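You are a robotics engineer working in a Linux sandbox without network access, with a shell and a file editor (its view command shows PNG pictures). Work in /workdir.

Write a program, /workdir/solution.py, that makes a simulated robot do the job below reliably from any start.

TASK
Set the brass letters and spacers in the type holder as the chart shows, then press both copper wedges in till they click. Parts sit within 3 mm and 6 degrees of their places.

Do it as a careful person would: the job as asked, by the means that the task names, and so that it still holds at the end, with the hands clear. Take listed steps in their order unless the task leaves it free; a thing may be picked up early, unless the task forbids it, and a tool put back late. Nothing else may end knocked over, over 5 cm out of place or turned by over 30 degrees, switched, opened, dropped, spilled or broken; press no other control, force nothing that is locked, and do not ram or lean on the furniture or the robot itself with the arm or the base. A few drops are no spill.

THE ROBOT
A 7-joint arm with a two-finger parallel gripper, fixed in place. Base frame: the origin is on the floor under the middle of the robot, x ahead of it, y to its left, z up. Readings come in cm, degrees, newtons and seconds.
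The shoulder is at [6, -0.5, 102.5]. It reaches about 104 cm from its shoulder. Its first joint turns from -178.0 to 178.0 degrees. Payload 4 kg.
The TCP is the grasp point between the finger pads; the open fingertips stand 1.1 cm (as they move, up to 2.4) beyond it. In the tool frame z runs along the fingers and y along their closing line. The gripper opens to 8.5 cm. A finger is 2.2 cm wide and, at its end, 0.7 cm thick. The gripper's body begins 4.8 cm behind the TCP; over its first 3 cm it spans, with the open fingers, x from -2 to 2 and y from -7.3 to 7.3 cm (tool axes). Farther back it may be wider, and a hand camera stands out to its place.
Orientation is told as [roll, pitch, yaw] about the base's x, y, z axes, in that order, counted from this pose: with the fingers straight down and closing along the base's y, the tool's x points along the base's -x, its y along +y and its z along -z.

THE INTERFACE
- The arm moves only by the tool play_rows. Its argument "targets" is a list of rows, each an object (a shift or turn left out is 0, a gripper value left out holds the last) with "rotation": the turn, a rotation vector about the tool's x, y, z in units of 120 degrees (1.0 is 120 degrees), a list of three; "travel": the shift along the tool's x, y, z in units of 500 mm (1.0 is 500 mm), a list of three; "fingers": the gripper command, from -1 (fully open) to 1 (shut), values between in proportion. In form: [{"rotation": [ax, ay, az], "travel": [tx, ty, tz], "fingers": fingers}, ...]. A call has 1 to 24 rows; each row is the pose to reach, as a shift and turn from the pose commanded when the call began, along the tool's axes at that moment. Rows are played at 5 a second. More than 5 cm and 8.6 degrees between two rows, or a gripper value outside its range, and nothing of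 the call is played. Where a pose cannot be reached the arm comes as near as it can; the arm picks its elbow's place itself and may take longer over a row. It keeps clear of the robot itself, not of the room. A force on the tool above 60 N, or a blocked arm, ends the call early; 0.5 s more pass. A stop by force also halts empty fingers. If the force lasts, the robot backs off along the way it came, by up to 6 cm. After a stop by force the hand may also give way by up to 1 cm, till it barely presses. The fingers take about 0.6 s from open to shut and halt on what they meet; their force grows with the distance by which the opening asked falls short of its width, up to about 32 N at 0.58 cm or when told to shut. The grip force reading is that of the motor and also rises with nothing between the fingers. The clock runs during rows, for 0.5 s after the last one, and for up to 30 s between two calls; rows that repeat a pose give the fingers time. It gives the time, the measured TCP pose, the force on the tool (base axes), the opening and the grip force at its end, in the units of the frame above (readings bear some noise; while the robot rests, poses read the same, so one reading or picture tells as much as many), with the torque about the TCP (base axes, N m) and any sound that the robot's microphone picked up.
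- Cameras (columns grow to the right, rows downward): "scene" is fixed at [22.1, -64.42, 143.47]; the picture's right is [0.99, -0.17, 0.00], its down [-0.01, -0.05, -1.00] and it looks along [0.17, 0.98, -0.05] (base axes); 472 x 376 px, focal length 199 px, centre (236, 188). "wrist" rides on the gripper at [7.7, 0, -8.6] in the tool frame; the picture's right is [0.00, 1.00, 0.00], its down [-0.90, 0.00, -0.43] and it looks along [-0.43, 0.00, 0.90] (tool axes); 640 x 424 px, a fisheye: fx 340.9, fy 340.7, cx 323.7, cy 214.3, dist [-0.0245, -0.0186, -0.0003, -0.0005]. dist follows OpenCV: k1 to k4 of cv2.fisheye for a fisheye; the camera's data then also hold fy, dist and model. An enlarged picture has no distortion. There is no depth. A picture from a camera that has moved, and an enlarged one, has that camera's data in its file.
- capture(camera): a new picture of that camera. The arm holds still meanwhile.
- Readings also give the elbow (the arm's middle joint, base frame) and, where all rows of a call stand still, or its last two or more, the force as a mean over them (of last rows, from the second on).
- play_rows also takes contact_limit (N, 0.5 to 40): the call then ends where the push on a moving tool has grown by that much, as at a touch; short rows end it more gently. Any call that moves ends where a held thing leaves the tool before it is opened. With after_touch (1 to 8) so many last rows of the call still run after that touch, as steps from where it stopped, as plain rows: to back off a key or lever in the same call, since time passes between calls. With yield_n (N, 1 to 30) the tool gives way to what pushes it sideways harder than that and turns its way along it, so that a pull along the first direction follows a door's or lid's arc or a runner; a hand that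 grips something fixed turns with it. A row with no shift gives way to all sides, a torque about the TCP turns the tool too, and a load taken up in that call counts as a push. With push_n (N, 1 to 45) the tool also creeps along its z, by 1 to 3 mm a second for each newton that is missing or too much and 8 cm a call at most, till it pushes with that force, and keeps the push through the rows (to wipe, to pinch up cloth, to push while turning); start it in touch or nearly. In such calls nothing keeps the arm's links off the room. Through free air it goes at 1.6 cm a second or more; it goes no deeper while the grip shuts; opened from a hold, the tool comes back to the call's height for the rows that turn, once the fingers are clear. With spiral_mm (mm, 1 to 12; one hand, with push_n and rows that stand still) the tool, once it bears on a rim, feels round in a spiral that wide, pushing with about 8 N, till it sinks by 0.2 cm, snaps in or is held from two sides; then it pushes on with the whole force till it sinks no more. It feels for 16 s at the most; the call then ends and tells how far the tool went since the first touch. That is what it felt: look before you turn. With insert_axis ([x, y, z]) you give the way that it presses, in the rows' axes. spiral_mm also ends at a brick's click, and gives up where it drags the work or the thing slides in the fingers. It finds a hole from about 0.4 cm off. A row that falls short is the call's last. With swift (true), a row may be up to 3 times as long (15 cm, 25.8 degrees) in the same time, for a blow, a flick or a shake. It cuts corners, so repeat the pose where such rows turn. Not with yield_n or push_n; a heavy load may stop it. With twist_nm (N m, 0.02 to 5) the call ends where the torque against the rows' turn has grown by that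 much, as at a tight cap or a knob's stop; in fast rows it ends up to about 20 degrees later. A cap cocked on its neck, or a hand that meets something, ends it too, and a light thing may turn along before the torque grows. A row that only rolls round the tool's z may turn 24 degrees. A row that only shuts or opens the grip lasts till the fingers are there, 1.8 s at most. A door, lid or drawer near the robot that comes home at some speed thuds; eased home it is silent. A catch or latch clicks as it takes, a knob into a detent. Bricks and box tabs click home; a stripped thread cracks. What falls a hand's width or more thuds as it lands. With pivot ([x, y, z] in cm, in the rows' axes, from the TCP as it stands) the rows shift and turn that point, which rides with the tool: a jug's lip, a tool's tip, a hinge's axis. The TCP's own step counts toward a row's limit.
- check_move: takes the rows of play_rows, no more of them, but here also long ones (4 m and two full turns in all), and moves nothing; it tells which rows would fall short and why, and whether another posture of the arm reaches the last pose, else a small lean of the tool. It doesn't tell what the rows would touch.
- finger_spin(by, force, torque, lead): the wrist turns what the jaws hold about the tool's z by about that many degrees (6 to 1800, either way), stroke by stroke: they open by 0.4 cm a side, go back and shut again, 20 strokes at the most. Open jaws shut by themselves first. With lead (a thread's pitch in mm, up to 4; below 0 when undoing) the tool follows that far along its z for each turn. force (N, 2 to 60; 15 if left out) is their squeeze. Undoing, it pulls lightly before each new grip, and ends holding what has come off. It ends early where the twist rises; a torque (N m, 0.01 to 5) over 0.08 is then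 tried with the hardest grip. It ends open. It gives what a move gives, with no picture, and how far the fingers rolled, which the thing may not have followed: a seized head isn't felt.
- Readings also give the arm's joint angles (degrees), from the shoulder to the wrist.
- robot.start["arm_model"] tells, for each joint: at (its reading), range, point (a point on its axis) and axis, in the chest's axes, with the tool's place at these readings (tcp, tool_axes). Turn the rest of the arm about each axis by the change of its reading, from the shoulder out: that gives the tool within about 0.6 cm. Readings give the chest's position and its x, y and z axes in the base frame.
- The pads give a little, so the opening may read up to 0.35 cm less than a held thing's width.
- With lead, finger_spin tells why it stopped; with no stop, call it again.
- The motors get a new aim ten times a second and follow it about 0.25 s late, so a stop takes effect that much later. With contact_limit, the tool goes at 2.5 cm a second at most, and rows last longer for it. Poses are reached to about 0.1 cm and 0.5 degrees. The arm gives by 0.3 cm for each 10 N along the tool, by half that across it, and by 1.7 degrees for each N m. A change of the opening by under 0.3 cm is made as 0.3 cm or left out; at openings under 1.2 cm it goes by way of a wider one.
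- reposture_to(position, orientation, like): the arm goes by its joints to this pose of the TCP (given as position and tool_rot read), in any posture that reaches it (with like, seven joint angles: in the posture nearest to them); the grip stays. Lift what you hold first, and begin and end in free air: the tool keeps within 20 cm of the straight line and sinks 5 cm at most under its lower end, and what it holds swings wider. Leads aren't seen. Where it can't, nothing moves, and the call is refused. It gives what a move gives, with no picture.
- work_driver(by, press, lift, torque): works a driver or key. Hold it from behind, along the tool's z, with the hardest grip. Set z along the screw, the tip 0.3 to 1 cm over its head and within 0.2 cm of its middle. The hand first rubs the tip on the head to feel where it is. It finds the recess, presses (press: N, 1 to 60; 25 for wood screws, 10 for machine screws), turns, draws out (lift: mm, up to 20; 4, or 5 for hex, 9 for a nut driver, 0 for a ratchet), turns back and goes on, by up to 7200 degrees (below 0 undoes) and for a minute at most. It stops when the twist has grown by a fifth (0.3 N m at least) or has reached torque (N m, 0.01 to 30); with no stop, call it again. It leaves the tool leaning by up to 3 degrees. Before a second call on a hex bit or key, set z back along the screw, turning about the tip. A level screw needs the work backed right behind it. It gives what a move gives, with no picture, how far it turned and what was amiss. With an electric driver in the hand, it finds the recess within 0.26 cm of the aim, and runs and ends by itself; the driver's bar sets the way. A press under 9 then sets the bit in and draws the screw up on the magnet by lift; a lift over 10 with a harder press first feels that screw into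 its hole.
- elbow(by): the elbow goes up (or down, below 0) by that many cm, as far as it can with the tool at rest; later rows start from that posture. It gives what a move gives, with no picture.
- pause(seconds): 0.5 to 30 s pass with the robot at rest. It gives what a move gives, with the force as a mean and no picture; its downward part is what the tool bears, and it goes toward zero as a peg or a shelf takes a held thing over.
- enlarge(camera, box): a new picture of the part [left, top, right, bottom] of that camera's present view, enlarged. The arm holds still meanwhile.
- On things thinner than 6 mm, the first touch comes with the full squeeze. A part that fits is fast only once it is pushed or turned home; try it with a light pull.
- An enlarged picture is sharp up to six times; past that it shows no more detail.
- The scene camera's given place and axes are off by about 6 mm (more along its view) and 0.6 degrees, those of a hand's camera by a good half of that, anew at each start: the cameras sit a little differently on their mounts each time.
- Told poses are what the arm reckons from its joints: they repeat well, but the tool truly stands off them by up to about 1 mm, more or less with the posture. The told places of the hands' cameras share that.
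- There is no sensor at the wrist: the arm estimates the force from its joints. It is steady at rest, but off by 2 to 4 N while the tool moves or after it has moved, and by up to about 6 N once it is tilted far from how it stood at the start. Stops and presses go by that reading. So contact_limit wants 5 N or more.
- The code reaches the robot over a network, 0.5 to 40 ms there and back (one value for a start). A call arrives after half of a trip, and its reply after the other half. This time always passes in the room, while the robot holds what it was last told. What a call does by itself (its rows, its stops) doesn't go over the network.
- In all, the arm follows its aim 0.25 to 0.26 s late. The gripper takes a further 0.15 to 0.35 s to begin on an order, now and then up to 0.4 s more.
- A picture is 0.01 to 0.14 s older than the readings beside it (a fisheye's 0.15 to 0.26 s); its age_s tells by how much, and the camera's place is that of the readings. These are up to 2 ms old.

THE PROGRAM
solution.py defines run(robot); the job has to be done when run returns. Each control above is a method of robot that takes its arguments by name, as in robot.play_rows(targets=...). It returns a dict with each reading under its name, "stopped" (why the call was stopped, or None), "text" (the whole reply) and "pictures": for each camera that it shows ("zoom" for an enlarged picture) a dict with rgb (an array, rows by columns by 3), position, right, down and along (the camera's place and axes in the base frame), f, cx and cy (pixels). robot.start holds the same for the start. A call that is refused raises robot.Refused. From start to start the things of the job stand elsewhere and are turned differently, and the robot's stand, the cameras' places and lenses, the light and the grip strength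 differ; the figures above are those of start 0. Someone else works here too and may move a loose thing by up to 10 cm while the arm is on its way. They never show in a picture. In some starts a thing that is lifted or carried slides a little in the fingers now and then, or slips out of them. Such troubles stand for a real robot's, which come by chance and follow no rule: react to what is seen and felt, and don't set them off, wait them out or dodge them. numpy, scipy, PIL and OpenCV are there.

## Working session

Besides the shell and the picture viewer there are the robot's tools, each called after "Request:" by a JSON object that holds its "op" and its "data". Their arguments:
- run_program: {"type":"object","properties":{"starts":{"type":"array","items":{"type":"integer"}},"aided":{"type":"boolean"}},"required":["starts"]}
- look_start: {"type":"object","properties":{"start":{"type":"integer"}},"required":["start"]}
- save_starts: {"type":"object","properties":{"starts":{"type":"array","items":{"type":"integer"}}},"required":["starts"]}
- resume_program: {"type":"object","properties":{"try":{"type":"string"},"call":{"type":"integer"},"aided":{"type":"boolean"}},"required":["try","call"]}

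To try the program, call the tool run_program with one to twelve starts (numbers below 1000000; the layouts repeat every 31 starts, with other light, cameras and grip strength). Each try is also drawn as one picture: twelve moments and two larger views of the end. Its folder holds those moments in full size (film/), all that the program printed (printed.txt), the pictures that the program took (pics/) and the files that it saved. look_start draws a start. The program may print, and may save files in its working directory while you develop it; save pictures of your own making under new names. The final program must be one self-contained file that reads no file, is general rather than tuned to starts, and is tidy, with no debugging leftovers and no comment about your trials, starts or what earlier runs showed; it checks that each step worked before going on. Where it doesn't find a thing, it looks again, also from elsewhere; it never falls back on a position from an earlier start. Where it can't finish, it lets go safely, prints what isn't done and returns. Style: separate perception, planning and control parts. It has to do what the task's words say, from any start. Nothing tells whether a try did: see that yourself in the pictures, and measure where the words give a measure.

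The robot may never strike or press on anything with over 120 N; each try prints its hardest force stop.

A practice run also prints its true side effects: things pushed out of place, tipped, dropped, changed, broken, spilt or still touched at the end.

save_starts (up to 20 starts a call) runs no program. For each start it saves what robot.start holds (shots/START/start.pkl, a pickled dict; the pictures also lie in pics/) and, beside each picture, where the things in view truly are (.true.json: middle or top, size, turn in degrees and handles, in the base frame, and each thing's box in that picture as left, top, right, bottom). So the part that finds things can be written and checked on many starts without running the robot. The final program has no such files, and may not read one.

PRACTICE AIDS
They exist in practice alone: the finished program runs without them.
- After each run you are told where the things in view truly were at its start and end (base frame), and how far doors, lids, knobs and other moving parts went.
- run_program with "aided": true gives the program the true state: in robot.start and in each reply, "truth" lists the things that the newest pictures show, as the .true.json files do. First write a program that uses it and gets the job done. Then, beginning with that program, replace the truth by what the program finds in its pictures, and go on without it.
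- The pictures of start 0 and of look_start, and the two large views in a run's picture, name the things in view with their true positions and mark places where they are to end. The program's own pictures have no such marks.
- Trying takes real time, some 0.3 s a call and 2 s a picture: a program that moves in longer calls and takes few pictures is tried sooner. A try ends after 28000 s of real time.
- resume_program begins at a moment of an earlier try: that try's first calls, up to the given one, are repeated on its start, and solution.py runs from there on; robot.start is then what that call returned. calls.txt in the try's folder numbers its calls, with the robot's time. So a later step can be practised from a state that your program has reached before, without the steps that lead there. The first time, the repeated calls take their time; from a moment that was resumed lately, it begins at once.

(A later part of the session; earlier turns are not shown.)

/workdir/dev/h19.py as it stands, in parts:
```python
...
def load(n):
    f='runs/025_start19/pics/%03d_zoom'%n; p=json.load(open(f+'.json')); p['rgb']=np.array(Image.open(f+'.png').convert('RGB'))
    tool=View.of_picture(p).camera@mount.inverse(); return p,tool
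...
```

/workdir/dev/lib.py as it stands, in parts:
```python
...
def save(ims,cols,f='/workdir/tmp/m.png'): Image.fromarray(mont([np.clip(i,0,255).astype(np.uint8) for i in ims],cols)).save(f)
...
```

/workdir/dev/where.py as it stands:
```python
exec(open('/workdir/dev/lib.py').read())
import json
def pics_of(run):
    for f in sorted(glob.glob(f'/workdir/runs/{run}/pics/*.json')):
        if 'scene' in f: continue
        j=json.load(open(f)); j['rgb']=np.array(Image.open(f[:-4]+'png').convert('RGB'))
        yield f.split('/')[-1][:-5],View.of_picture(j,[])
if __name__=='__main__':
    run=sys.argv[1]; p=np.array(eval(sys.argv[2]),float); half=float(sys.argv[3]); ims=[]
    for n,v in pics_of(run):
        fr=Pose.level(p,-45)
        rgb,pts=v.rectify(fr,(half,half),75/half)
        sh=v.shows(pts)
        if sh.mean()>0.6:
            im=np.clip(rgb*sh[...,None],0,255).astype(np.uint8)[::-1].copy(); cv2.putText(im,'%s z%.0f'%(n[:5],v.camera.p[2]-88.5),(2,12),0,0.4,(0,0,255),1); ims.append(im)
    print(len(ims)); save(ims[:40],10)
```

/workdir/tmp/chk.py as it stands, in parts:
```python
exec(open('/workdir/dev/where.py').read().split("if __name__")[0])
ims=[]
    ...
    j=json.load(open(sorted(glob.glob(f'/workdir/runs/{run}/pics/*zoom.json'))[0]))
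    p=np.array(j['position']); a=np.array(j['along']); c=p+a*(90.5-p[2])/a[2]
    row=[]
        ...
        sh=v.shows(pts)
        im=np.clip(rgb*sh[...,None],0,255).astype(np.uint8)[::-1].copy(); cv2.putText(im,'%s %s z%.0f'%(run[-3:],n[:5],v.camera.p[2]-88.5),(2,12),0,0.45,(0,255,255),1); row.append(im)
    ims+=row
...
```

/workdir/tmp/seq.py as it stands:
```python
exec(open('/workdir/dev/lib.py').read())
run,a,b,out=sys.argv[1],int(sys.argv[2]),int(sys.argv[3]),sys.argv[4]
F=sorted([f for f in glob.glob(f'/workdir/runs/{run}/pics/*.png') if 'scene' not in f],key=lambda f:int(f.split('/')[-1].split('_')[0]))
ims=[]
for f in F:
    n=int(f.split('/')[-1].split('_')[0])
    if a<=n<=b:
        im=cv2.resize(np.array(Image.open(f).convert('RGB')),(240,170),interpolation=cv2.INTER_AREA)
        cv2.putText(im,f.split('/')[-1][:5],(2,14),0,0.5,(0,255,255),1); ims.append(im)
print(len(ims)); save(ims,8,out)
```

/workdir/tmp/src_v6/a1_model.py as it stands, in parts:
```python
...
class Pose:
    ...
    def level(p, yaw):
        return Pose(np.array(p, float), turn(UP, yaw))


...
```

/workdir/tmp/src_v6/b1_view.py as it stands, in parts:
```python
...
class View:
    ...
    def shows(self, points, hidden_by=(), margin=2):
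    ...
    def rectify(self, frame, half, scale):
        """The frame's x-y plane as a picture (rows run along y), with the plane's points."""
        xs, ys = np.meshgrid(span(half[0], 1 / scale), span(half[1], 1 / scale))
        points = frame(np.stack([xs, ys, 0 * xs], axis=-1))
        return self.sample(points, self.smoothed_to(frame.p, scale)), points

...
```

```bash
cd /workdir && sed -n 380,714p src/e_job.py
```

```text
        tool = part.pose @ spot.part.pose.inverse() @ move.tool
        arm.settle(self.planner.hover(tool, move.opening), 0.12)
        if arm.feel(tool, 0.4) > 0.35:
            spot.forget()
            raise Setback("the fingers met something on the way down to a part")
        arm.settle(tool, 0.06)
        if not arm.grip(move.load, 0.7 if spot.leaning else 0.3):
            TRACE("width", arm.width)
            arm.open_to(move.opening)
            spot.forget()
            raise Setback("the fingers didn't close on the part")
        self.bench.spots.remove(spot)
        if not arm.follow(self.planner.lift_off(arm.tool, arm.gap, arm.load), 1.3):
            raise Setback("the arm was stopped while it lifted a part")

    def drag(self, spot, drag):
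        """Pulls a part over the bench, pressing lightly on it with the shut fingertips."""
        arm, hover = self.arm, self.planner.hover(drag.tool, 0.0)
        self.pilot.clear()
        arm.opening = 0.0
        self.pilot.go(hover)
        arm.settle(hover, 0.08)
        spot.forget()
        spot.drags += 1
        if not 0.15 < arm.feel(drag.tool.shifted(UP * -0.6), 0.15, 5) < 1.2:
            raise Setback("the fingertips didn't meet the part")
        TRACE("drag", drag.way, arm.tool.p - drag.tool.p)
        arm.follow([arm.tool.shifted(drag.way)], 0.25, push_n=6)
        TRACE("dragged", arm.tool.p - drag.tool.p)
        spot.place = spot.place + drag.way * 0.6
        self.pilot.clear()

    def look_at_load(self):
        """Corrects how the part sits in the fingers. Tells whether it was made out."""
        arm = self.arm
        expected = Part(arm.load.kind, arm.tool @ arm.load.pose)
        view = self.camera.close_up(expected.pose.p, 2.8)
        view.screens = view.screens[:2]
        part = fit_held(view, arm.tool, expected)
        if part:
            arm.load = Part(part.kind, arm.tool.inverse() @ part.pose)
        return part is not None

    def put_down(self, goal):
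        """Leaves the held part at a goal on the bench. Gives its new spot."""
        arm = self.arm
        tool = goal.pose @ arm.load.pose.inverse()
        self.pilot.go(self.planner.hover(tool, arm.gap, arm.load))
        if arm.feel(tool.shifted(UP * 0.9), 0.35) > 0.5:
            raise Setback("something is in the way where a part was to be put down")
        arm.feel(tool.shifted(UP * -0.8), 0.08, 6)
        TRACE("down", round(arm.tool.p[2] - tool.p[2], 2))
        return self.let_go()

    def let_go(self):
        arm = self.arm
        spot = Spot.over(Part(arm.load.kind, arm.tool @ arm.load.pose), self.bench.floor)
        arm.open_to(round(arm.gap + 1.1, 1))
        self.pilot.clear()
        self.bench.spots.append(spot)
        return spot

    def put_aside(self):
        """Gets rid of the held part at a free place, as upright as it can be put."""
        arm, planner = self.arm, self.planner
        self.pilot.clear()
        self.look_at_load()
        for place in planner.free_places(arm.tool.p):
            if goal := planner.disposal(arm.load, tool_angles(arm.tool)[1], [place], self.bench.obstacles()):
                try:
                    return self.put_down(goal)
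                except Dropped:
                    raise
                except Setback:
                    self.pilot.clear()
                    self.pilot.restore_posture()
        arm.feel(Pose(np.array([*arm.tool.p[:2], self.bench.floor]), arm.tool.R), 0.2)
        return self.let_go()

    def over_slot(self, slot, x, lift, aside=0.0, twist=0.0):
        """The tool's pose that holds the load so far over its seat."""
        pose = slot.part_at(self.bench.holder, x, lift).pose @ Pose.level((0, aside, 0), twist)
        return pose @ self.arm.load.pose.inverse()

    def line_up(self, slot, x):
        """Brings the held part over its channel, and measures the holder and the grip from there."""
        arm, planned = self.arm, self.arm.load
        self.come_over_holder(lambda: self.over_slot(slot, x, self.planner.ENTRY_LIFT), (x, slot.y))
        self.look_at_load()
        slid = planned.pose.local(arm.load.pose.p)
        tipped = angle_between(planned.pose.R[:, 2], arm.load.pose.R[:, 2])
        if tipped > 10 or not (-0.55 < slid[2] < 0.45 and abs(slid[0]) < 0.5):
            raise Setback("a part has slid too far in the fingers")

    def set_in(self, slot):
        """Lets the held part down into its channel and slides it against the row."""
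        arm, x = self.arm, self.planner.entry(slot)
        self.line_up(slot, x)
        arm.settle(self.over_slot(slot, x, self.planner.ENTRY_LIFT), 0.06)
        tries = [(0, 0, 0), (0, 0.1, 0), (0, -0.1, 0), (0, 0, 1.5), (0, 0, -1.5), (0, 0.2, 0), (0, -0.2, 0)]
        if slot.kind is WEDGE:
            tries[1:1] = [(0.15, 0, 0), (-0.15, 0, 0)]
        for ahead, aside, twist in tries:
            ready = self.over_slot(slot, x + ahead, CHANNEL_DEPTH + 0.35, aside, twist)
            if arm.feel(ready, 0.25) > 0.4:
                raise Setback("something is in the way over the channel")
            arm.settle(ready)
            left = arm.feel(self.over_slot(slot, x + ahead, 0.06, aside, twist), 0.1)
            TRACE("in", slot.kind.name, ahead, aside, twist, "left", round(left, 2))
            if left < 0.55:
                break
            arm.rise(0.4)
        else:
            raise Setback("a part doesn't go into its channel")
        if slot.kind is not WEDGE:
            if left > 0.15:
                arm.rise(0.15)
            along = self.bench.holder.R[:, 0]
            arm.feel(arm.tool.shifted(along * (slot.x - 0.15 - x)), 0.1)
        self.bench.seated[slot] = float(self.bench.holder.local(arm.tool(arm.load.pose.p))[0])
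        arm.open_to(self.RELEASE)
        self.pilot.clear()

    def close_up_row(self, slot):
        """Pushes a row together with the shut fingertips, by the slot's part, which is its last one."""
        face = slot.kind.width / 2 + PAD_HALF_WIDTH
        start = self.bench.seated[slot] + face + 0.35
        tool = self.fingertips_at((start, slot.y, 0.25))
        along = self.bench.holder.R[:, 0]
        if self.arm.feel(tool, 0.3) < 0.35:
            self.arm.feel(tool.shifted(along * (slot.x + face - 0.15 - start)), 0.1)
            self.arm.follow([self.arm.tool.shifted(along * 0.4)])
            self.bench.seated[slot] = slot.x
        self.pilot.clear()

    def press(self, slot):
        """Presses a wedge down with the shut fingertips, harder and harder till it clicks. Tells whether it did."""
        arm, clicks = self.arm, self.arm.clicks
        tool = self.fingertips_at((self.bench.seated[slot] + 0.4, slot.y, WEDGE.height - CHANNEL_DEPTH))
        if arm.feel(tool.shifted(UP * -0.6), 0.1, 6) < 0.15:
            raise Setback("the fingertips didn't meet the wedge")
        for force in (14, 22, 30, 38, 45):
            if arm.clicks > clicks:
                break
            arm.push(force)
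            TRACE("press", force, arm.clicks, round(arm.tool.p[2] - tool.p[2], 2))
        self.pilot.clear()
        return arm.clicks > clicks


class Job:
    ROUNDS, SETBACKS = 16, 9
    GAP_ALLOWED = 0.18

    def __init__(self, robot):
        self.robot, self.arm, self.reach = robot, Arm(robot), Reach(robot.start)
        self.camera = WristCamera(robot, self.arm)
        self.rows, self.scout = [], None

    def prepare(self):
        """Finds the workplace, calibrates the camera there, reads the chart and takes stock of the parts."""
        self.bench, palette = find_workplace(self.robot, self.arm, self.camera, self.reach)
        self.planner = Planner(self.reach, self.bench)
        self.pilot = Pilot(self.arm, self.planner)
        self.scout = Scout(self.pilot, self.camera, palette)
        self.handler = Handler(self.scout)
        shots, holder = self.scout.calibrate()
        if self.handler.feel_holder_height():
            self.scout.refine_calibration(shots, holder)
        rows = self.scout.read_chart()
        TRACE("chart", [[slot.kind.name[0] for slot in row] for row in rows])
        self.scout.survey()
        TRACE("trays", [(self.bench.frame.local(tray.p), round(tray.yaw)) for tray in self.bench.trays])
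        TRACE("spots", " ".join("%s%.2f(%.0f,%.0f)" % (s.metal[0], s.strength, *self.bench.frame.local(s.place)[:2]) for s in self.bench.spots))
        self.scout.examine_new(0.35)
        self.rows = self.bench.rows = rows

    def candidates(self, kind, guessing):
        """Spots that hold a part of this kind, the handiest first. A letter that doesn't stand can only be guessed."""
        def fits(spot):
            if spot.part.kind.metal != kind.metal:
                return False
            return guessing if kind.strokes and (spot.leaning or not spot.part.upright) else spot.part.kind is kind

        return sorted((spot for spot in self.bench.spots if spot.part and fits(spot)),
                      key=lambda spot: (round(abs(spot.part.kind.width - kind.width), 1), spot.doubtful,
                                        not spot.part.upright, level_distance(spot.place, self.last_place)))

    def search(self, stage, near):
        """Looks for lost parts, farther afield with each stage."""
        if stage < 2:
            self.scout.look_around(near, 60 * stage)
        else:
            self.bench.spots[:] = [spot for spot in self.bench.spots if spot.part]
            self.bench.forget_near(near, 20 * (stage - 2))
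            self.scout.survey(((0, 0), (7, -7), (-7, 7))[(stage - 2) % 3])

    def known_move(self, slot):
        """A known part for a slot and the next move with it, or None. What lies loose on the holder goes first."""
        wanted = self.candidates(slot.kind, guessing=False) or self.candidates(slot.kind, guessing=True)
        for spot in self.bench.astray() + wanted:
            self.scout.examine_new(-1, spot.place, 5)
            if move := self.planner.next_move(spot, slot if spot in wanted else None):
                return spot, move
            TRACE("no move", spot.part.kind.name, spot.part.pose.p)
        return None

    def choose(self, slot):
        """A part for a slot and the next move with it, after searching as long as it takes."""
        for stage in range(6):
            if stage:
                self.search(stage - 1, self.last_place)
            self.scout.examine_new(0.35)
            while not (chosen := self.known_move(slot)) and self.scout.find_one_more(slot.kind.metal):
                pass
            if chosen:
                return chosen
        return None, None

    def recover(self, setback):
        """After a setback: raises the hand, gets rid of what it holds, and notes where a part may have got to."""
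        TRACE("SETBACK", setback)
        self.last_place = self.arm.tool.p
        try:
            self.pilot.clear()
            self.pilot.restore_posture()
            if isinstance(setback, Dropped):
                self.scout.find_dropped(self.last_place, setback.metal)
            elif self.arm.load:
                self.handler.put_aside()
                self.scout.check_holder()
                for spot in self.bench.spots:
                    spot.pending |= not spot.part and self.bench.beside_holder(spot.place) < 1
        except (Setback, self.robot.Refused) as again:
            TRACE("SETBACK again", again)
            if isinstance(again, Dropped):
                self.recover(again)

    def advance(self, slot, setbacks):
        """Makes one move toward filling a slot. Tells whether there was one to make."""
        if self.arm.load:
            self.handler.put_aside()
        self.pilot.restore_posture()
        before = [other for other in self.bench.seated if other.y == slot.y]
        if slot.kind is WEDGE and self.bench.seated[before[-1]] > before[-1].x + self.GAP_ALLOWED:
            self.handler.close_up_row(before[-1])
            self.scout.check_holder()
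        spot, move = self.choose(slot)
        if move is None:
            return False
        self.last_place = spot.place
        if isinstance(move, Drag):
            self.handler.drag(spot, move)
            return True
        TRACE("move", slot.kind.name, spot.part.pose.p, "open", move.opening, np.round(tool_angles(move.tool)),
              move.goal and (move.goal.pose.p, np.round(tool_angles(move.tool_for(move.goal)))))
        self.handler.pick(spot, move, trusting=setbacks >= 2 and setbacks % 2 == 0)
        if move.goal:
            self.last_place = self.handler.put_down(move.goal).place
            if self.bench.beside_holder(spot.place) < 1:
                self.scout.check_holder()
        else:
            self.last_place = self.bench.holder.p
            self.handler.set_in(slot)
            self.scout.check_holder()
        return True

    def fill(self, slots):
        """Fills some slots in their order. Tells whether all of them are filled."""
        rounds, setbacks, self.last_place = {}, {}, self.bench.holder.p
        while slot := next((slot for slot in slots if slot not in self.bench.seated), None):
            rounds[slot] = rounds.get(slot, 0) + 1
            if rounds[slot] > self.ROUNDS or setbacks.get(slot, 0) >= self.SETBACKS:
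                return False
            try:
                if not self.advance(slot, setbacks.get(slot, 0)):
                    return False
            except (Setback, self.robot.Refused) as setback:
                setbacks[slot] = setbacks.get(slot, 0) + 1
                self.recover(setback)
        return True

    def lock(self, row):
        """Sets a row's wedge and presses it till it clicks."""
        for _ in range(3):
            clicks = self.arm.clicks
            if row[-1] in self.bench.clicked or not self.fill(row):
                return
            try:
                if self.arm.clicks > clicks or self.handler.press(row[-1]):
                    self.bench.clicked.add(row[-1])
                self.scout.check_holder()
            except (Setback, self.robot.Refused) as setback:
                self.recover(setback)

    def do(self):
        for attempt in range(3):
            try:
                self.prepare()
                break
            except (Setback, self.robot.Refused) as setback:
                print("Preparation failed:", setback)
                self.arm.rise(8)
        if self.rows and all([self.fill(row[:-1]) for row in self.rows]):
            for row in self.rows:
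                self.lock(row)

    def finish(self):
        """Lets go of anything held, clears the hand away and tells what is done."""
        try:
            if self.arm.load:
                self.handler.put_aside()
            if self.scout:
                self.scout.free_view()
                self.arm.rise(max(0.0, self.bench.floor + 14 - self.arm.tool.p[2]))
        except (Setback, self.robot.Refused) as setback:
            print("While clearing the hand away:", setback)
        undone = [] if self.rows else ["nothing is set"]
        for number, row in enumerate(self.rows, 1):
            for slot in row:
                if slot not in self.bench.seated:
                    undone.append(f"{slot.kind.name} of row {number} is not set")
                elif abs(self.bench.seated[slot] - slot.x) > 0.3:
                    undone.append(f"{slot.kind.name} of row {number} is off its place")
            if row[-1] not in self.bench.clicked:
                undone.append(f"the wedge of row {number} has not clicked")
        print("Not done: " + "; ".join(undone) if undone else "Both rows are set and both wedges have clicked.")


def run(robot):
    job = Job(robot)
    try:
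        job.do()
    finally:
        job.finish()
```

```bash
cd /workdir && cat src/b3_parts.py && cat src/a2_things.py
```

```text
def find_trays(views, palette, frame, half, floor):
    """Poses of the felt-lined trays on the patch of bench around a level frame."""
    scale, felt, weight = 3, 0.0, 1e-6
    for view in views:
        rgb, points = view.rectify(Pose.level((*frame.p[:2], floor + TRAY_FLOOR), frame.yaw), half, scale)
        sight = view.camera.p - points
        steep = view.shows(points) * (sight[..., 2] / np.linalg.norm(sight, axis=-1)) ** 6
        felt, weight = felt + steep * palette.felt(rgb), weight + steep
    felt = cv2.morphologyEx((felt / weight > 0.5).astype(np.uint8), cv2.MORPH_OPEN, np.ones((5, 5), np.uint8))
    trays = []
    for contour in cv2.findContours(felt, cv2.RETR_EXTERNAL, cv2.CHAIN_APPROX_NONE)[0]:
        edge = points[contour[:, 0, 1], contour[:, 0, 0], :2].astype(np.float32)
        middle, sides, yaw = cv2.minAreaRect(edge)
        if np.all(np.abs(np.sort(sides)[::-1] / 2 - TRAY_HALF + TRAY_RIM_WIDTH) < 1.2):
            trays.append(Pose.level((*middle, floor), yaw + 90 * (sides[0] < sides[1])))
    return trays


SPOT_HEIGHT = 1.4


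@dataclass(eq=False)
class Spot:
    """Something on the bench with the colour of one of the metals; part is set once it has been examined."""
    place: np.ndarray
    metal: str
    strength: float
    part: Part = None
    leaning: bool = False
    doubtful: bool = False
    pending: bool = True
    looks: int = 0
    drags: int = 0

    @staticmethod
    def over(part, floor):
        return Spot(np.array([*part.pose.p[:2], floor + SPOT_HEIGHT]), part.kind.metal, 1.0)

    def forget(self):
        self.part, self.pending = None, True

    @property
    def promise(self):
        """Grey things abound, so a steel spot counts for less."""
        return self.strength - 0.25 * (self.metal == "steel")


def find_spots(view, palette, frame, half, hidden_by, holder, mat):
    """Blobs of a part's size that stand out in a metal's colour, around a frame on the bench. The mat is no steel."""
    scale = 5
    rgb, points = view.rectify(frame.shifted(UP * SPOT_HEIGHT), half, scale)
    ground = view.camera.p + (points - view.camera.p) * (1 + SPOT_HEIGHT / (view.camera.p[2] - points[..., 2:]))
    shown = view.shows(ground, hidden_by)
    smooth = cv2.GaussianBlur(rgb, (0, 0), 0.7)
    around = cv2.medianBlur(rgb.astype(np.uint8), 6 * scale + 1)
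    light, red, yellow = np.array(palette.channels(smooth)) - palette.channels(around)
    pale, grey = palette.grey(smooth) * ~mat.hides(view.camera.p, ground), holder_colour(view, holder, hidden_by)
    on_holder = 0.0 if grey is None else palette.steel_on(smooth, grey)
    on_bench = np.maximum(ramp(yellow, -0.05, -0.15) * ramp(light, -0.9, -0.5), ramp(light, 0.3, 0.5))
    over_holder = holder_boxes(holder)[0].grown(0.6).hides(view.camera.p, ground)
    brass, copper = palette.brass(rgb) * ramp(yellow, 0.15, 0.3), palette.copper(rgb) * ramp(red, 0.15, 0.3)
    wanted_and_unwanted = {
        "brass": (brass, 0.4 * brass),
        "copper": (copper, 0.4 * copper),
        "steel": (pale * np.where(over_holder, on_holder, on_bench),
                  1.5 * pale * np.where(over_holder, on_holder, 1.0)),
    }
    radius = np.linalg.norm(grid(span(3.2, 1 / scale), span(3.2, 1 / scale)), axis=1).reshape(33, 33)
    core, ring = np.exp(-(radius / 0.7) ** 2 / 2), (radius > 2.2) & (radius < 3.2)
    blobs = np.array([weighted_mean(wanted * shown, core) - weighted_mean(unwanted * shown, ring)
                      for wanted, unwanted in wanted_and_unwanted.values()])
    strongest = blobs.max(axis=0)
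    return [Spot(points[at], list(wanted_and_unwanted)[int(np.argmax(blobs[:, at[0], at[1]]))], float(strongest[at]))
            for at in peaks(strongest, 2 * scale, 0.2)]


LEVEL_FREEDOM = np.array([0.15, 0.15, 0.03, 0.5, 0.5, 3])
FULL_FREEDOM = np.array([0.2, 0.2, 0.2, 8, 8, 8])


def face_share(view, palette, part):
    """How much of the part's upper face, as posed, has the colour of its metal."""
    axis = int(np.argmax(np.abs(part.pose.R[2])))
    points = grid(*[np.linspace(-0.85, 0.85, 7)] * 3) * part.kind.half
    points[:, axis] = part.kind.half[axis] * np.sign(part.pose.R[2, axis])
    points = part.pose(points)[None]
    shown = view.shows(points)
    return float(np.sum(palette.metals(view.sample(points))[part.kind.metal] * shown) / max(shown.sum(), 1))


def fit_part(view, part, hidden_by=(), freedom=LEVEL_FREEDOM):
    pose, quality = fit_outline([view], part.kind.outline, part.pose, freedom, 0.15, hidden_by)
    return Part(part.kind, pose), quality


def find_letter(view, place, floor, play, kinds=LETTERS, yaws=range(0, 360, 6)):
    """The upright letter whose glyph fits best near a place, with the score of that fit."""
    view = view.crop(np.array([place[0], place[1], floor + 2]), 2.2 + 1.5 * play, 1.5 * GLYPH_SCALE)
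    face = floor + LETTERS[0].height + GLYPH_RISE

    def best_of(place, yaws, play, kinds):
        return max(((*match_glyphs(view, Pose.level((*place[:2], face), yaw), np.full(2, play), kinds)[0], yaw)
                    for yaw in yaws), key=lambda entry: entry[0])

    _, kind, place, yaw = best_of(place, yaws, play, kinds)
    score, kind, place, yaw = best_of(place, yaw + span(4, 1), 0.15, kinds)
    return Part.resting(kind, turn(UP, yaw), place, floor), score


def find_block(view, palette, place, floor, play, kinds, rests, hidden_by):
    """Blocks whose edges fit near a place, among some kinds and ways of resting: (part, quality), the best first."""
    coarse = view.crop(np.array([place[0], place[1], floor + 1]), 2.2 + play, 18)
    shifts, tried = grid(span(play, 0.07), span(play, 0.07)), []
    for kind, rest in itertools.product(kinds, rests):
        poses = [Part.resting(kind, turn(UP, yaw) @ rest, place, floor).pose for yaw in range(0, 180, 5)]
        found = search_outline(coarse, kind.outline, poses, shifts, hidden_by)
        across = [entry for entry in found if abs(wrap(level_heading(entry[1]) - level_heading(found[0][1]), 180)) > 45]
        tried += [(score, Part(kind, pose)) for score, pose in found[:1] + across[:1]]
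    fits = []
    for _, part in sorted(tried, key=lambda entry: -entry[0])[:6]:
        for way in (part, part.reversed()) if part.lying else (part,):
            fitted, quality = fit_part(view, way, hidden_by)
            fits.append((fitted, quality * ramp(face_share(view, palette, fitted), 0.2, 0.6)))
    return sorted(fits, key=lambda entry: -entry[1])


@lru_cache
def block_turns():
    """All ways in which a block can be turned, about 12 degrees apart; those that look the same are left out."""
    heights = (np.arange(140) + 0.5) / 140
    return [turn(UP, 137.5 * k) @ turn(EY, np.degrees(np.arccos(height))) @ turn(UP, spin)
            for k, height in enumerate(heights) for spin in range(0, 180, 12)]


def find_tumbled_block(views, palette, place, kinds, guesses, hidden_by):
    """A block that rests in any way near a place, from views of two or more sides: (part, quality)."""
    hidden_by = [box for box in hidden_by if box.distance(place) < 4]
    crops = [view.crop(place, 3.0, 12) for view in views]
    shifts = [grid(span(0.9, 0.09), span(0.9, 0.09)) @ crop.camera.R.T for crop in crops]
    tried = []
    for kind, R in itertools.product(kinds, block_turns()):
        hits = [hit for crop, steps in zip(crops, shifts)
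                for hit in search_outline(crop, kind.outline, [Pose(place, R)], steps, hidden_by)]
        if len(hits) == len(crops):
            middle = meeting_point(crops, [pose.p for _, pose in hits])
            tried.append((sum(score for score, _ in hits), Part(kind, Pose(middle, R))))

    def fitted(part):
        pose, quality = fit_outline(views, part.kind.outline, part.pose, FULL_FREEDOM, 0.25, hidden_by)
        part = Part(part.kind, pose)
        return part, quality * ramp(np.mean([face_share(view, palette, part) for view in views]), 0.15, 0.5)

    starts = [*guesses, *(part for _, part in sorted(tried, key=lambda entry: -entry[0])[:25])]
    if not starts:
        return None, 0.0
    best, _ = max(map(fitted, starts), key=lambda entry: entry[1])
    shuffles = [np.eye(3)[:, order] for order in itertools.permutations(range(3))]
    axes = [shuffle * (1, 1, np.linalg.det(shuffle)) for shuffle in shuffles]
    others = [Part(kind, Pose(best.pose.p, best.pose.R @ swap)) for kind in KINDS_OF[best.kind.metal] for swap in axes]
    return max((fitted(way) for part in others for way in (part, part.reversed())), key=lambda entry: entry[1])


# A part's frame has its origin in the middle of the body, x along the row and z from foot to head.
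PART_DEPTH = 1.8
CHAMFER = 0.08
GLYPH_RISE = 0.13
STROKE_WIDTH = 0.25
WEDGE_TAPER, WEDGE_TAPER_LENGTH = 0.15, 0.9


@dataclass(frozen=True, eq=False)
class Kind:
    name: str
    metal: str
    width: float
    height: float
    strokes: tuple = ()
    reversible: bool = False

    @property
    def half(self):
        return np.array([self.width, PART_DEPTH, self.height]) / 2

    @cached_property
    def corners(self):
        x, y, z = self.half
        levels = [(x, y, z), (x, y, CHAMFER - z), (x - CHAMFER, y - CHAMFER, -z)]
        if self.name == "wedge":
            levels[1:] = [(x, y, WEDGE_TAPER_LENGTH - z), (x - WEDGE_TAPER, y, CHAMFER - z),
                          (x - WEDGE_TAPER - CHAMFER / 4, y - CHAMFER, -z)]
        return np.vstack([grid((-a, a), (-b, b), (c,)) for a, b, c in levels])

    @cached_property
    def outline(self):
        return Outline.of_solid(self.corners, 0.3)

    @cached_property
    def head_outline(self):
        x, y, z = self.half
        return Outline.of_rectangles([(-x, -y, x, y)], 0.3, z)

    @lru_cache
    def glyph(self, scale):
        """The head as a picture whose rows run along y: 1 on the strokes, 0 beside them."""
        xs, ys = np.meshgrid(span(self.width / 2 - 0.05, 1 / scale), span(PART_DEPTH / 2 - 0.05, 1 / scale))
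        points, distance = np.stack([xs, ys], axis=-1), np.inf
        for stroke in self.strokes:
            for start, end in zip(np.array(stroke)[:-1], np.array(stroke)[1:]):
                at = np.clip((points - start) @ (end - start) / np.sum((end - start) ** 2), 0, 1)
                distance = np.minimum(distance, np.linalg.norm(points - start - at[..., None] * (end - start), axis=-1))
        return np.clip((STROKE_WIDTH / 2 - distance) * scale / 1.5 + 0.5, 0, 1).astype(np.float32)


def arc(middle, radius, start, end):
    return [(middle + radius * np.cos(a), 0.63 * np.sin(a)) for a in np.radians(np.linspace(start, end, 17))]


def letter(name, width, *strokes, reversible=False):
    """Strokes are given as the type shows them from above: mirrored."""
    return Kind(name, "brass", width, 2.2, strokes, reversible)


LETTERS = (
    letter("A", 1.95, [(-0.72, -0.62), (0, 0.62), (0.72, -0.62)], [(-0.48, -0.25), (0.48, -0.25)]),
    letter("D", 1.50, [(0.5, -0.63), (0.5, 0.63), *arc(0.05, 0.57, 90, 270), (0.5, -0.63)]),
    letter("E", 1.35, [(-0.42, 0.63), (0.42, 0.63), (0.42, -0.63), (-0.42, -0.63)], [(0.42, 0), (-0.18, 0)]),
    letter("H", 1.65, [(-0.56, -0.63), (-0.56, 0.63)], [(0.56, -0.63), (0.56, 0.63)], [(-0.56, 0), (0.56, 0)],
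           reversible=True),
    letter("L", 1.25, [(0.36, 0.63), (0.36, -0.63), (-0.35, -0.63)]),
    letter("M", 2.10, [(-0.78, -0.63), (-0.78, 0.63), (0, -0.33), (0.78, 0.63), (0.78, -0.63)]),
    letter("N", 1.80, [(-0.63, 0.63), (-0.63, -0.63), (0.63, 0.63), (0.63, -0.63)], reversible=True),
    letter("O", 1.73, arc(0, 0.58, 0, 360), reversible=True),
)
SPACER = Kind("spacer", "steel", 1.4, 2.0, reversible=True)
WEDGE = Kind("wedge", "copper", 1.6, 2.0, reversible=True)
KINDS_OF = {"brass": LETTERS, "steel": (SPACER,), "copper": (WEDGE,)}

UPRIGHT = np.eye(3)
RESTING_TURNS = (UPRIGHT, turn(EY, 90), turn(EX, 90), turn(EX, 180))


@dataclass(frozen=True, eq=False)
class Part:
    kind: Kind
    pose: Pose

    @staticmethod
    def resting(kind, R, place, floor):
        return Part(kind, Pose(np.array([place[0], place[1], floor + np.abs(R[2]) @ kind.half]), R))

    @property
    def upright(self):
        return self.pose.R[2, 2] > 0.9

    @property
    def lying(self):
        return abs(self.pose.R[2, 2]) < 0.7

    @property
    def box(self):
        rise = UP * GLYPH_RISE * bool(self.kind.strokes)
        return Box.between(-self.kind.half, self.kind.half + rise, self.pose)

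    @property
    def half_height(self):
        return float(np.abs(self.pose.R[2]) @ self.kind.half)

    @property
    def bottom(self):
        return self.pose.p[2] - self.half_height

    def reversed(self):
        """The same block with head and foot exchanged."""
        axis = EX if abs(self.pose.R[2, 0]) > 0.7 else EY
        return Part(self.kind, Pose(self.pose.p, self.pose.R @ turn(axis, 180)))


def level_heading(pose):
    """The heading of a resting part's x axis, or of its y axis where x points up."""
    return heading(pose.R[:, int(abs(pose.R[2, 0]) > 0.7)])


# The holder's frame has its origin in the middle of the top face and x toward the handle.
HOLDER_HALF = np.array([6.995, 4.195])
HOLDER_HEIGHT = 2.0
HANDLE_END, HANDLE_RADIUS = 15.6, 1.05
CHANNEL_HALF = np.array([5.715, 0.9425])
CHANNEL_LINES = (2.1525, -2.1525)
CHANNEL_DEPTH = 1.0
HOLDER_OUTLINE = Outline.of_rectangles(
    [(*-HOLDER_HALF, *HOLDER_HALF)] + [(*((0, y) - CHANNEL_HALF), *((0, y) + CHANNEL_HALF)) for y in CHANNEL_LINES],
    piece=0.66)


def holder_boxes(holder):
    body = Box.between((*-HOLDER_HALF, -HOLDER_HEIGHT), (*HOLDER_HALF, 0), holder)
    handle = Box.between((HOLDER_HALF[0], -HANDLE_RADIUS, -HOLDER_HEIGHT), (HANDLE_END, HANDLE_RADIUS, 0.05), holder)
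    return [body, handle]


@dataclass(frozen=True, eq=False)
class Slot:
    """A place in the holder: x is the part's middle once its row is pushed to the end away from the handle."""
    kind: Kind
    x: float
    y: float

    def part_at(self, holder, x=None, lift=0.0):
        middle = (self.x if x is None else x, self.y, self.kind.height / 2 - CHANNEL_DEPTH + lift)
        return Part(self.kind, Pose(holder(middle), holder.R))


# The chart's frame has its origin in the middle of the grey drawing of the holder and y up the sheet.
CHART_SCALE = 1.52
CHART_LEAN = 40.0
CHART_SHEET = (-13.1, -7.45, 27.3, 9.3)
CHART_OUTLINE = Outline.of_rectangles([(*-HOLDER_HALF * CHART_SCALE, *HOLDER_HALF * CHART_SCALE), CHART_SHEET], 1.5)

TRAY_HALF = np.array([10.0, 8.0])
TRAY_FLOOR, TRAY_RIM_HEIGHT, TRAY_RIM_WIDTH = 0.5, 0.9, 0.8

FINGERS_DOWN = np.diag([-1.0, 1.0, -1.0])
PAD_HALF_WIDTH = 1.1
FULL_OPENING = 8.5
CAMERA_PLACE, CAMERA_AXIS = np.array([7.7, 0.0, -8.6]), np.array([-0.4322, 0.0, 0.9018])


def tool_pose(p, yaw, tilt=0.0):
    """The tool with its closing line level. A tilt above zero raises the camera and points the fingers to its side."""
    return Pose(np.array(p, float), turn(UP, yaw) @ FINGERS_DOWN @ turn(EY, tilt))


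def tool_angles(tool):
    yaw = heading(tool.R[:, 1]) - 90
    along = turn(UP, -yaw) @ tool.R[:, 2]
    return yaw, heading((-along[2], -along[0]))


def tip_length(opening):
    """How far the fingertips stand beyond the TCP."""
    return float(np.interp(opening, (0, 1.8, 3, 5, 7, FULL_OPENING), (2.39, 2.42, 2.36, 2.09, 1.65, 1.1)))


def finger_blocks(opening):
    """The fingers as (low corner, high corner) in the tool's frame: pads, their backs and their links."""
    inner, tip = opening / 2, tip_length(opening)
    shapes = ((PAD_HALF_WIDTH, 0.0, 0.75, 4.0, 0.0), (0.9, 0.6, 1.55, 5.5, 0.9), (2.0, 0.0, 3.3, 7.4, 4.2))
    return [(np.array([-x, side * (inner + near), tip - back]), np.array([x, side * (inner + far), tip - front]))
            for x, near, far, back, front in shapes for side in (-1, 1)]


BODY_BLOCKS = [
    (np.array([-2.0, -7.3, -7.8]), np.array([2.0, 7.3, -4.8])),
    (np.array([-4.0, -4.5, -15.0]), np.array([4.0, 4.5, -7.0])),
    (np.array([3.0, -2.2, -14.0]), np.array([10.3, 2.2, -6.8])),
    (np.array([-5.0, -5.0, -36.0]), np.array([7.0, 5.0, -15.0])),
]


@lru_cache
def hand_blocks(opening):
    return [Box.between(low, high, Pose(np.zeros(3), np.eye(3))) for low, high in finger_blocks(opening) + BODY_BLOCKS]


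@lru_cache
def hand_points(opening, load=None):
    """Points on the surface of the hand and its load, in the tool's frame; they lie closest on the fingers."""
    if load:
        return np.vstack([hand_points(opening), load.box.lattice()])
    points = []
    for low, high in finger_blocks(opening) + BODY_BLOCKS:
        step = 0.55 if max(low[2], high[2]) > 0 else 1.6 if max(low[2], high[2]) > -10 else 3.0
        counts = np.ceil(np.abs(high - low) / step).astype(int)
        cells = grid(*(range(count + 1) for count in counts))
        points.append((low + cells / counts * (high - low))[np.any((cells == 0) | (cells == counts), axis=1)])
    return np.vstack(points)


def finger_screens(tool, opening):
    """Boxes behind which the wrist camera sees nothing."""
    links = [(np.array([-2.0, side * opening / 2, -7.0]), np.array([2.0, side * 7.0, -3.0])) for side in (-1, 1)]
    palm = (np.array([-3.8, -4.0, -12.0]), np.array([3.8, 4.0, -5.6]))
    return [Box.between(low, high, tool) for low, high in [*finger_blocks(opening), *links, palm]]
```

```bash
cd /workdir && cat > tmp/chk3.py <<'EOF'
exec(open('/workdir/dev/where.py').read().split("if __name__")[0])
ims=[]
def aim(run,n,z=89.5):
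    j=json.load(open(glob.glob(f'/workdir/runs/{run}/pics/{n:03d}_zoom.json')[0]))
    p=np.array(j['position']); a=np.array(j['along']); return p+a*(z-p[2])/a[2]
for run,n,lo,hi,half in (('031_start415',574,584,602,6),('031_start431',189,187,215,6),('031_start431',348,344,362,9)):
    c=aim(run,n); row=[]
    for nm,v in pics_of(run):
        k=int(nm.split('_')[0])
        if lo<=k<=hi:
            rgb,pts=v.rectify(Pose.level(c,-45),(half,half),90/half); sh=v.shows(pts)
            if sh.mean()<.05: continue
            im=np.clip(rgb*sh[...,None],0,255).astype(np.uint8)[::-1].copy()
            cv2.drawMarker(im,(90,90),(0,255,0),0,8)
            cv2.putText(im,'%s %s z%.0f'%(run[-3:],nm[:5],v.camera.p[2]-88.5),(2,12),0,0.45,(0,255,255),1); row.append(im)
    row=row[:10]; ims+=row+[np.zeros_like(row[0])]*(10-len(row))
save(ims,10,'/workdir/tmp/mw.png')
EOF
python3 tmp/chk3.py; python3 tmp/seq.py 031_start431 300 400 tmp/s431.png
```

```text
20
```

View /workdir/tmp/mw.png

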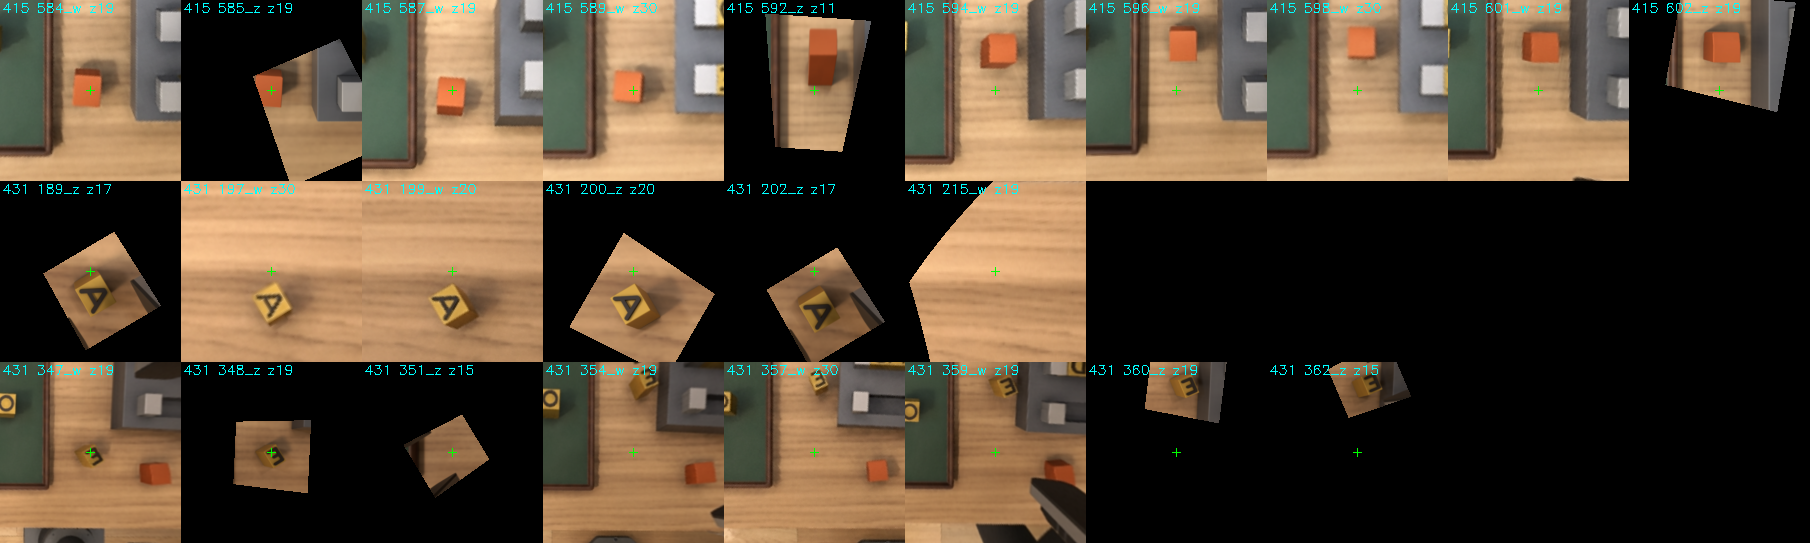

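View /workdir/tmp/s431.png

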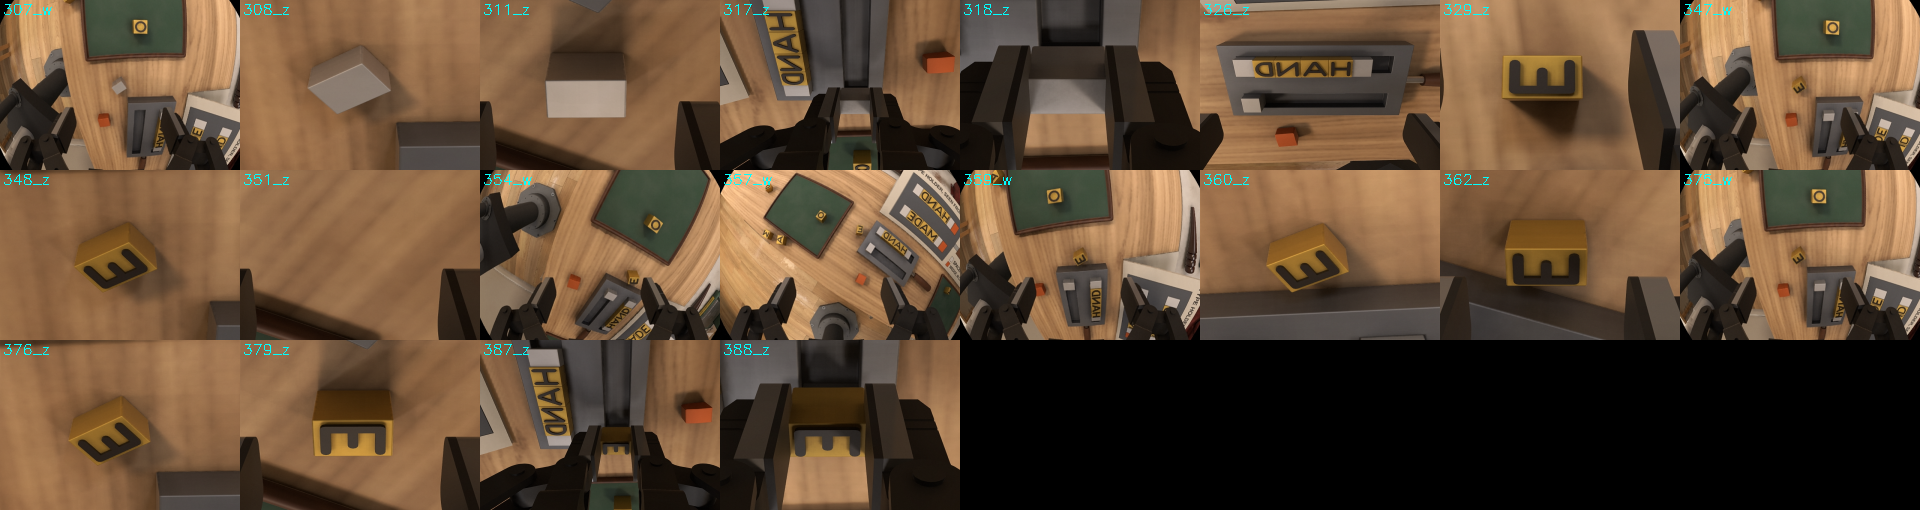

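```bash
cd /workdir && ls runs/031_start404/film; ls runs/031_start404/pics | tail -5; ls runs | sed 's/.*start//' | sort -n | uniq | tr '\n' ' '; python3 dev/lint.py; grep -n "TRACE\|SEAT\|open(" solution.py | head
```

```text
00_0s.png
01_29s.png
02_81s.png
03_111s.png
04_165s.png
05_207s.png
06_295s.png
07_365s.png
08_512s.png
09_635s.png
10_832s.png
11_886s.png
562_zoom.png
564_zoom.json
564_zoom.png
576_zoom.json
576_zoom.png
0 1 2 3 4 5 6 7 8 9 10 11 12 13 14 15 16 17 18 19 20 21 22 23 24 25 26 27 28 29 30 31 32 33 34 35 36 37 38 39 40 41 42 62 64 66 69 71 73 96 98 124 125 126 127 128 129 130 131 132 133 134 135 310 313 315 317 319 323 326 329 331 335 337 404 405 407 409 411 413 414 415 418 426 430 431 Traceback (most recent call last):
  File "/workdir/dev/lint.py", line 2, in <module>
    src=open(sys.argv[1]).read(); tree=ast.parse(src)
             ~~~~~~~~^^^
IndexError: list index out of range
```

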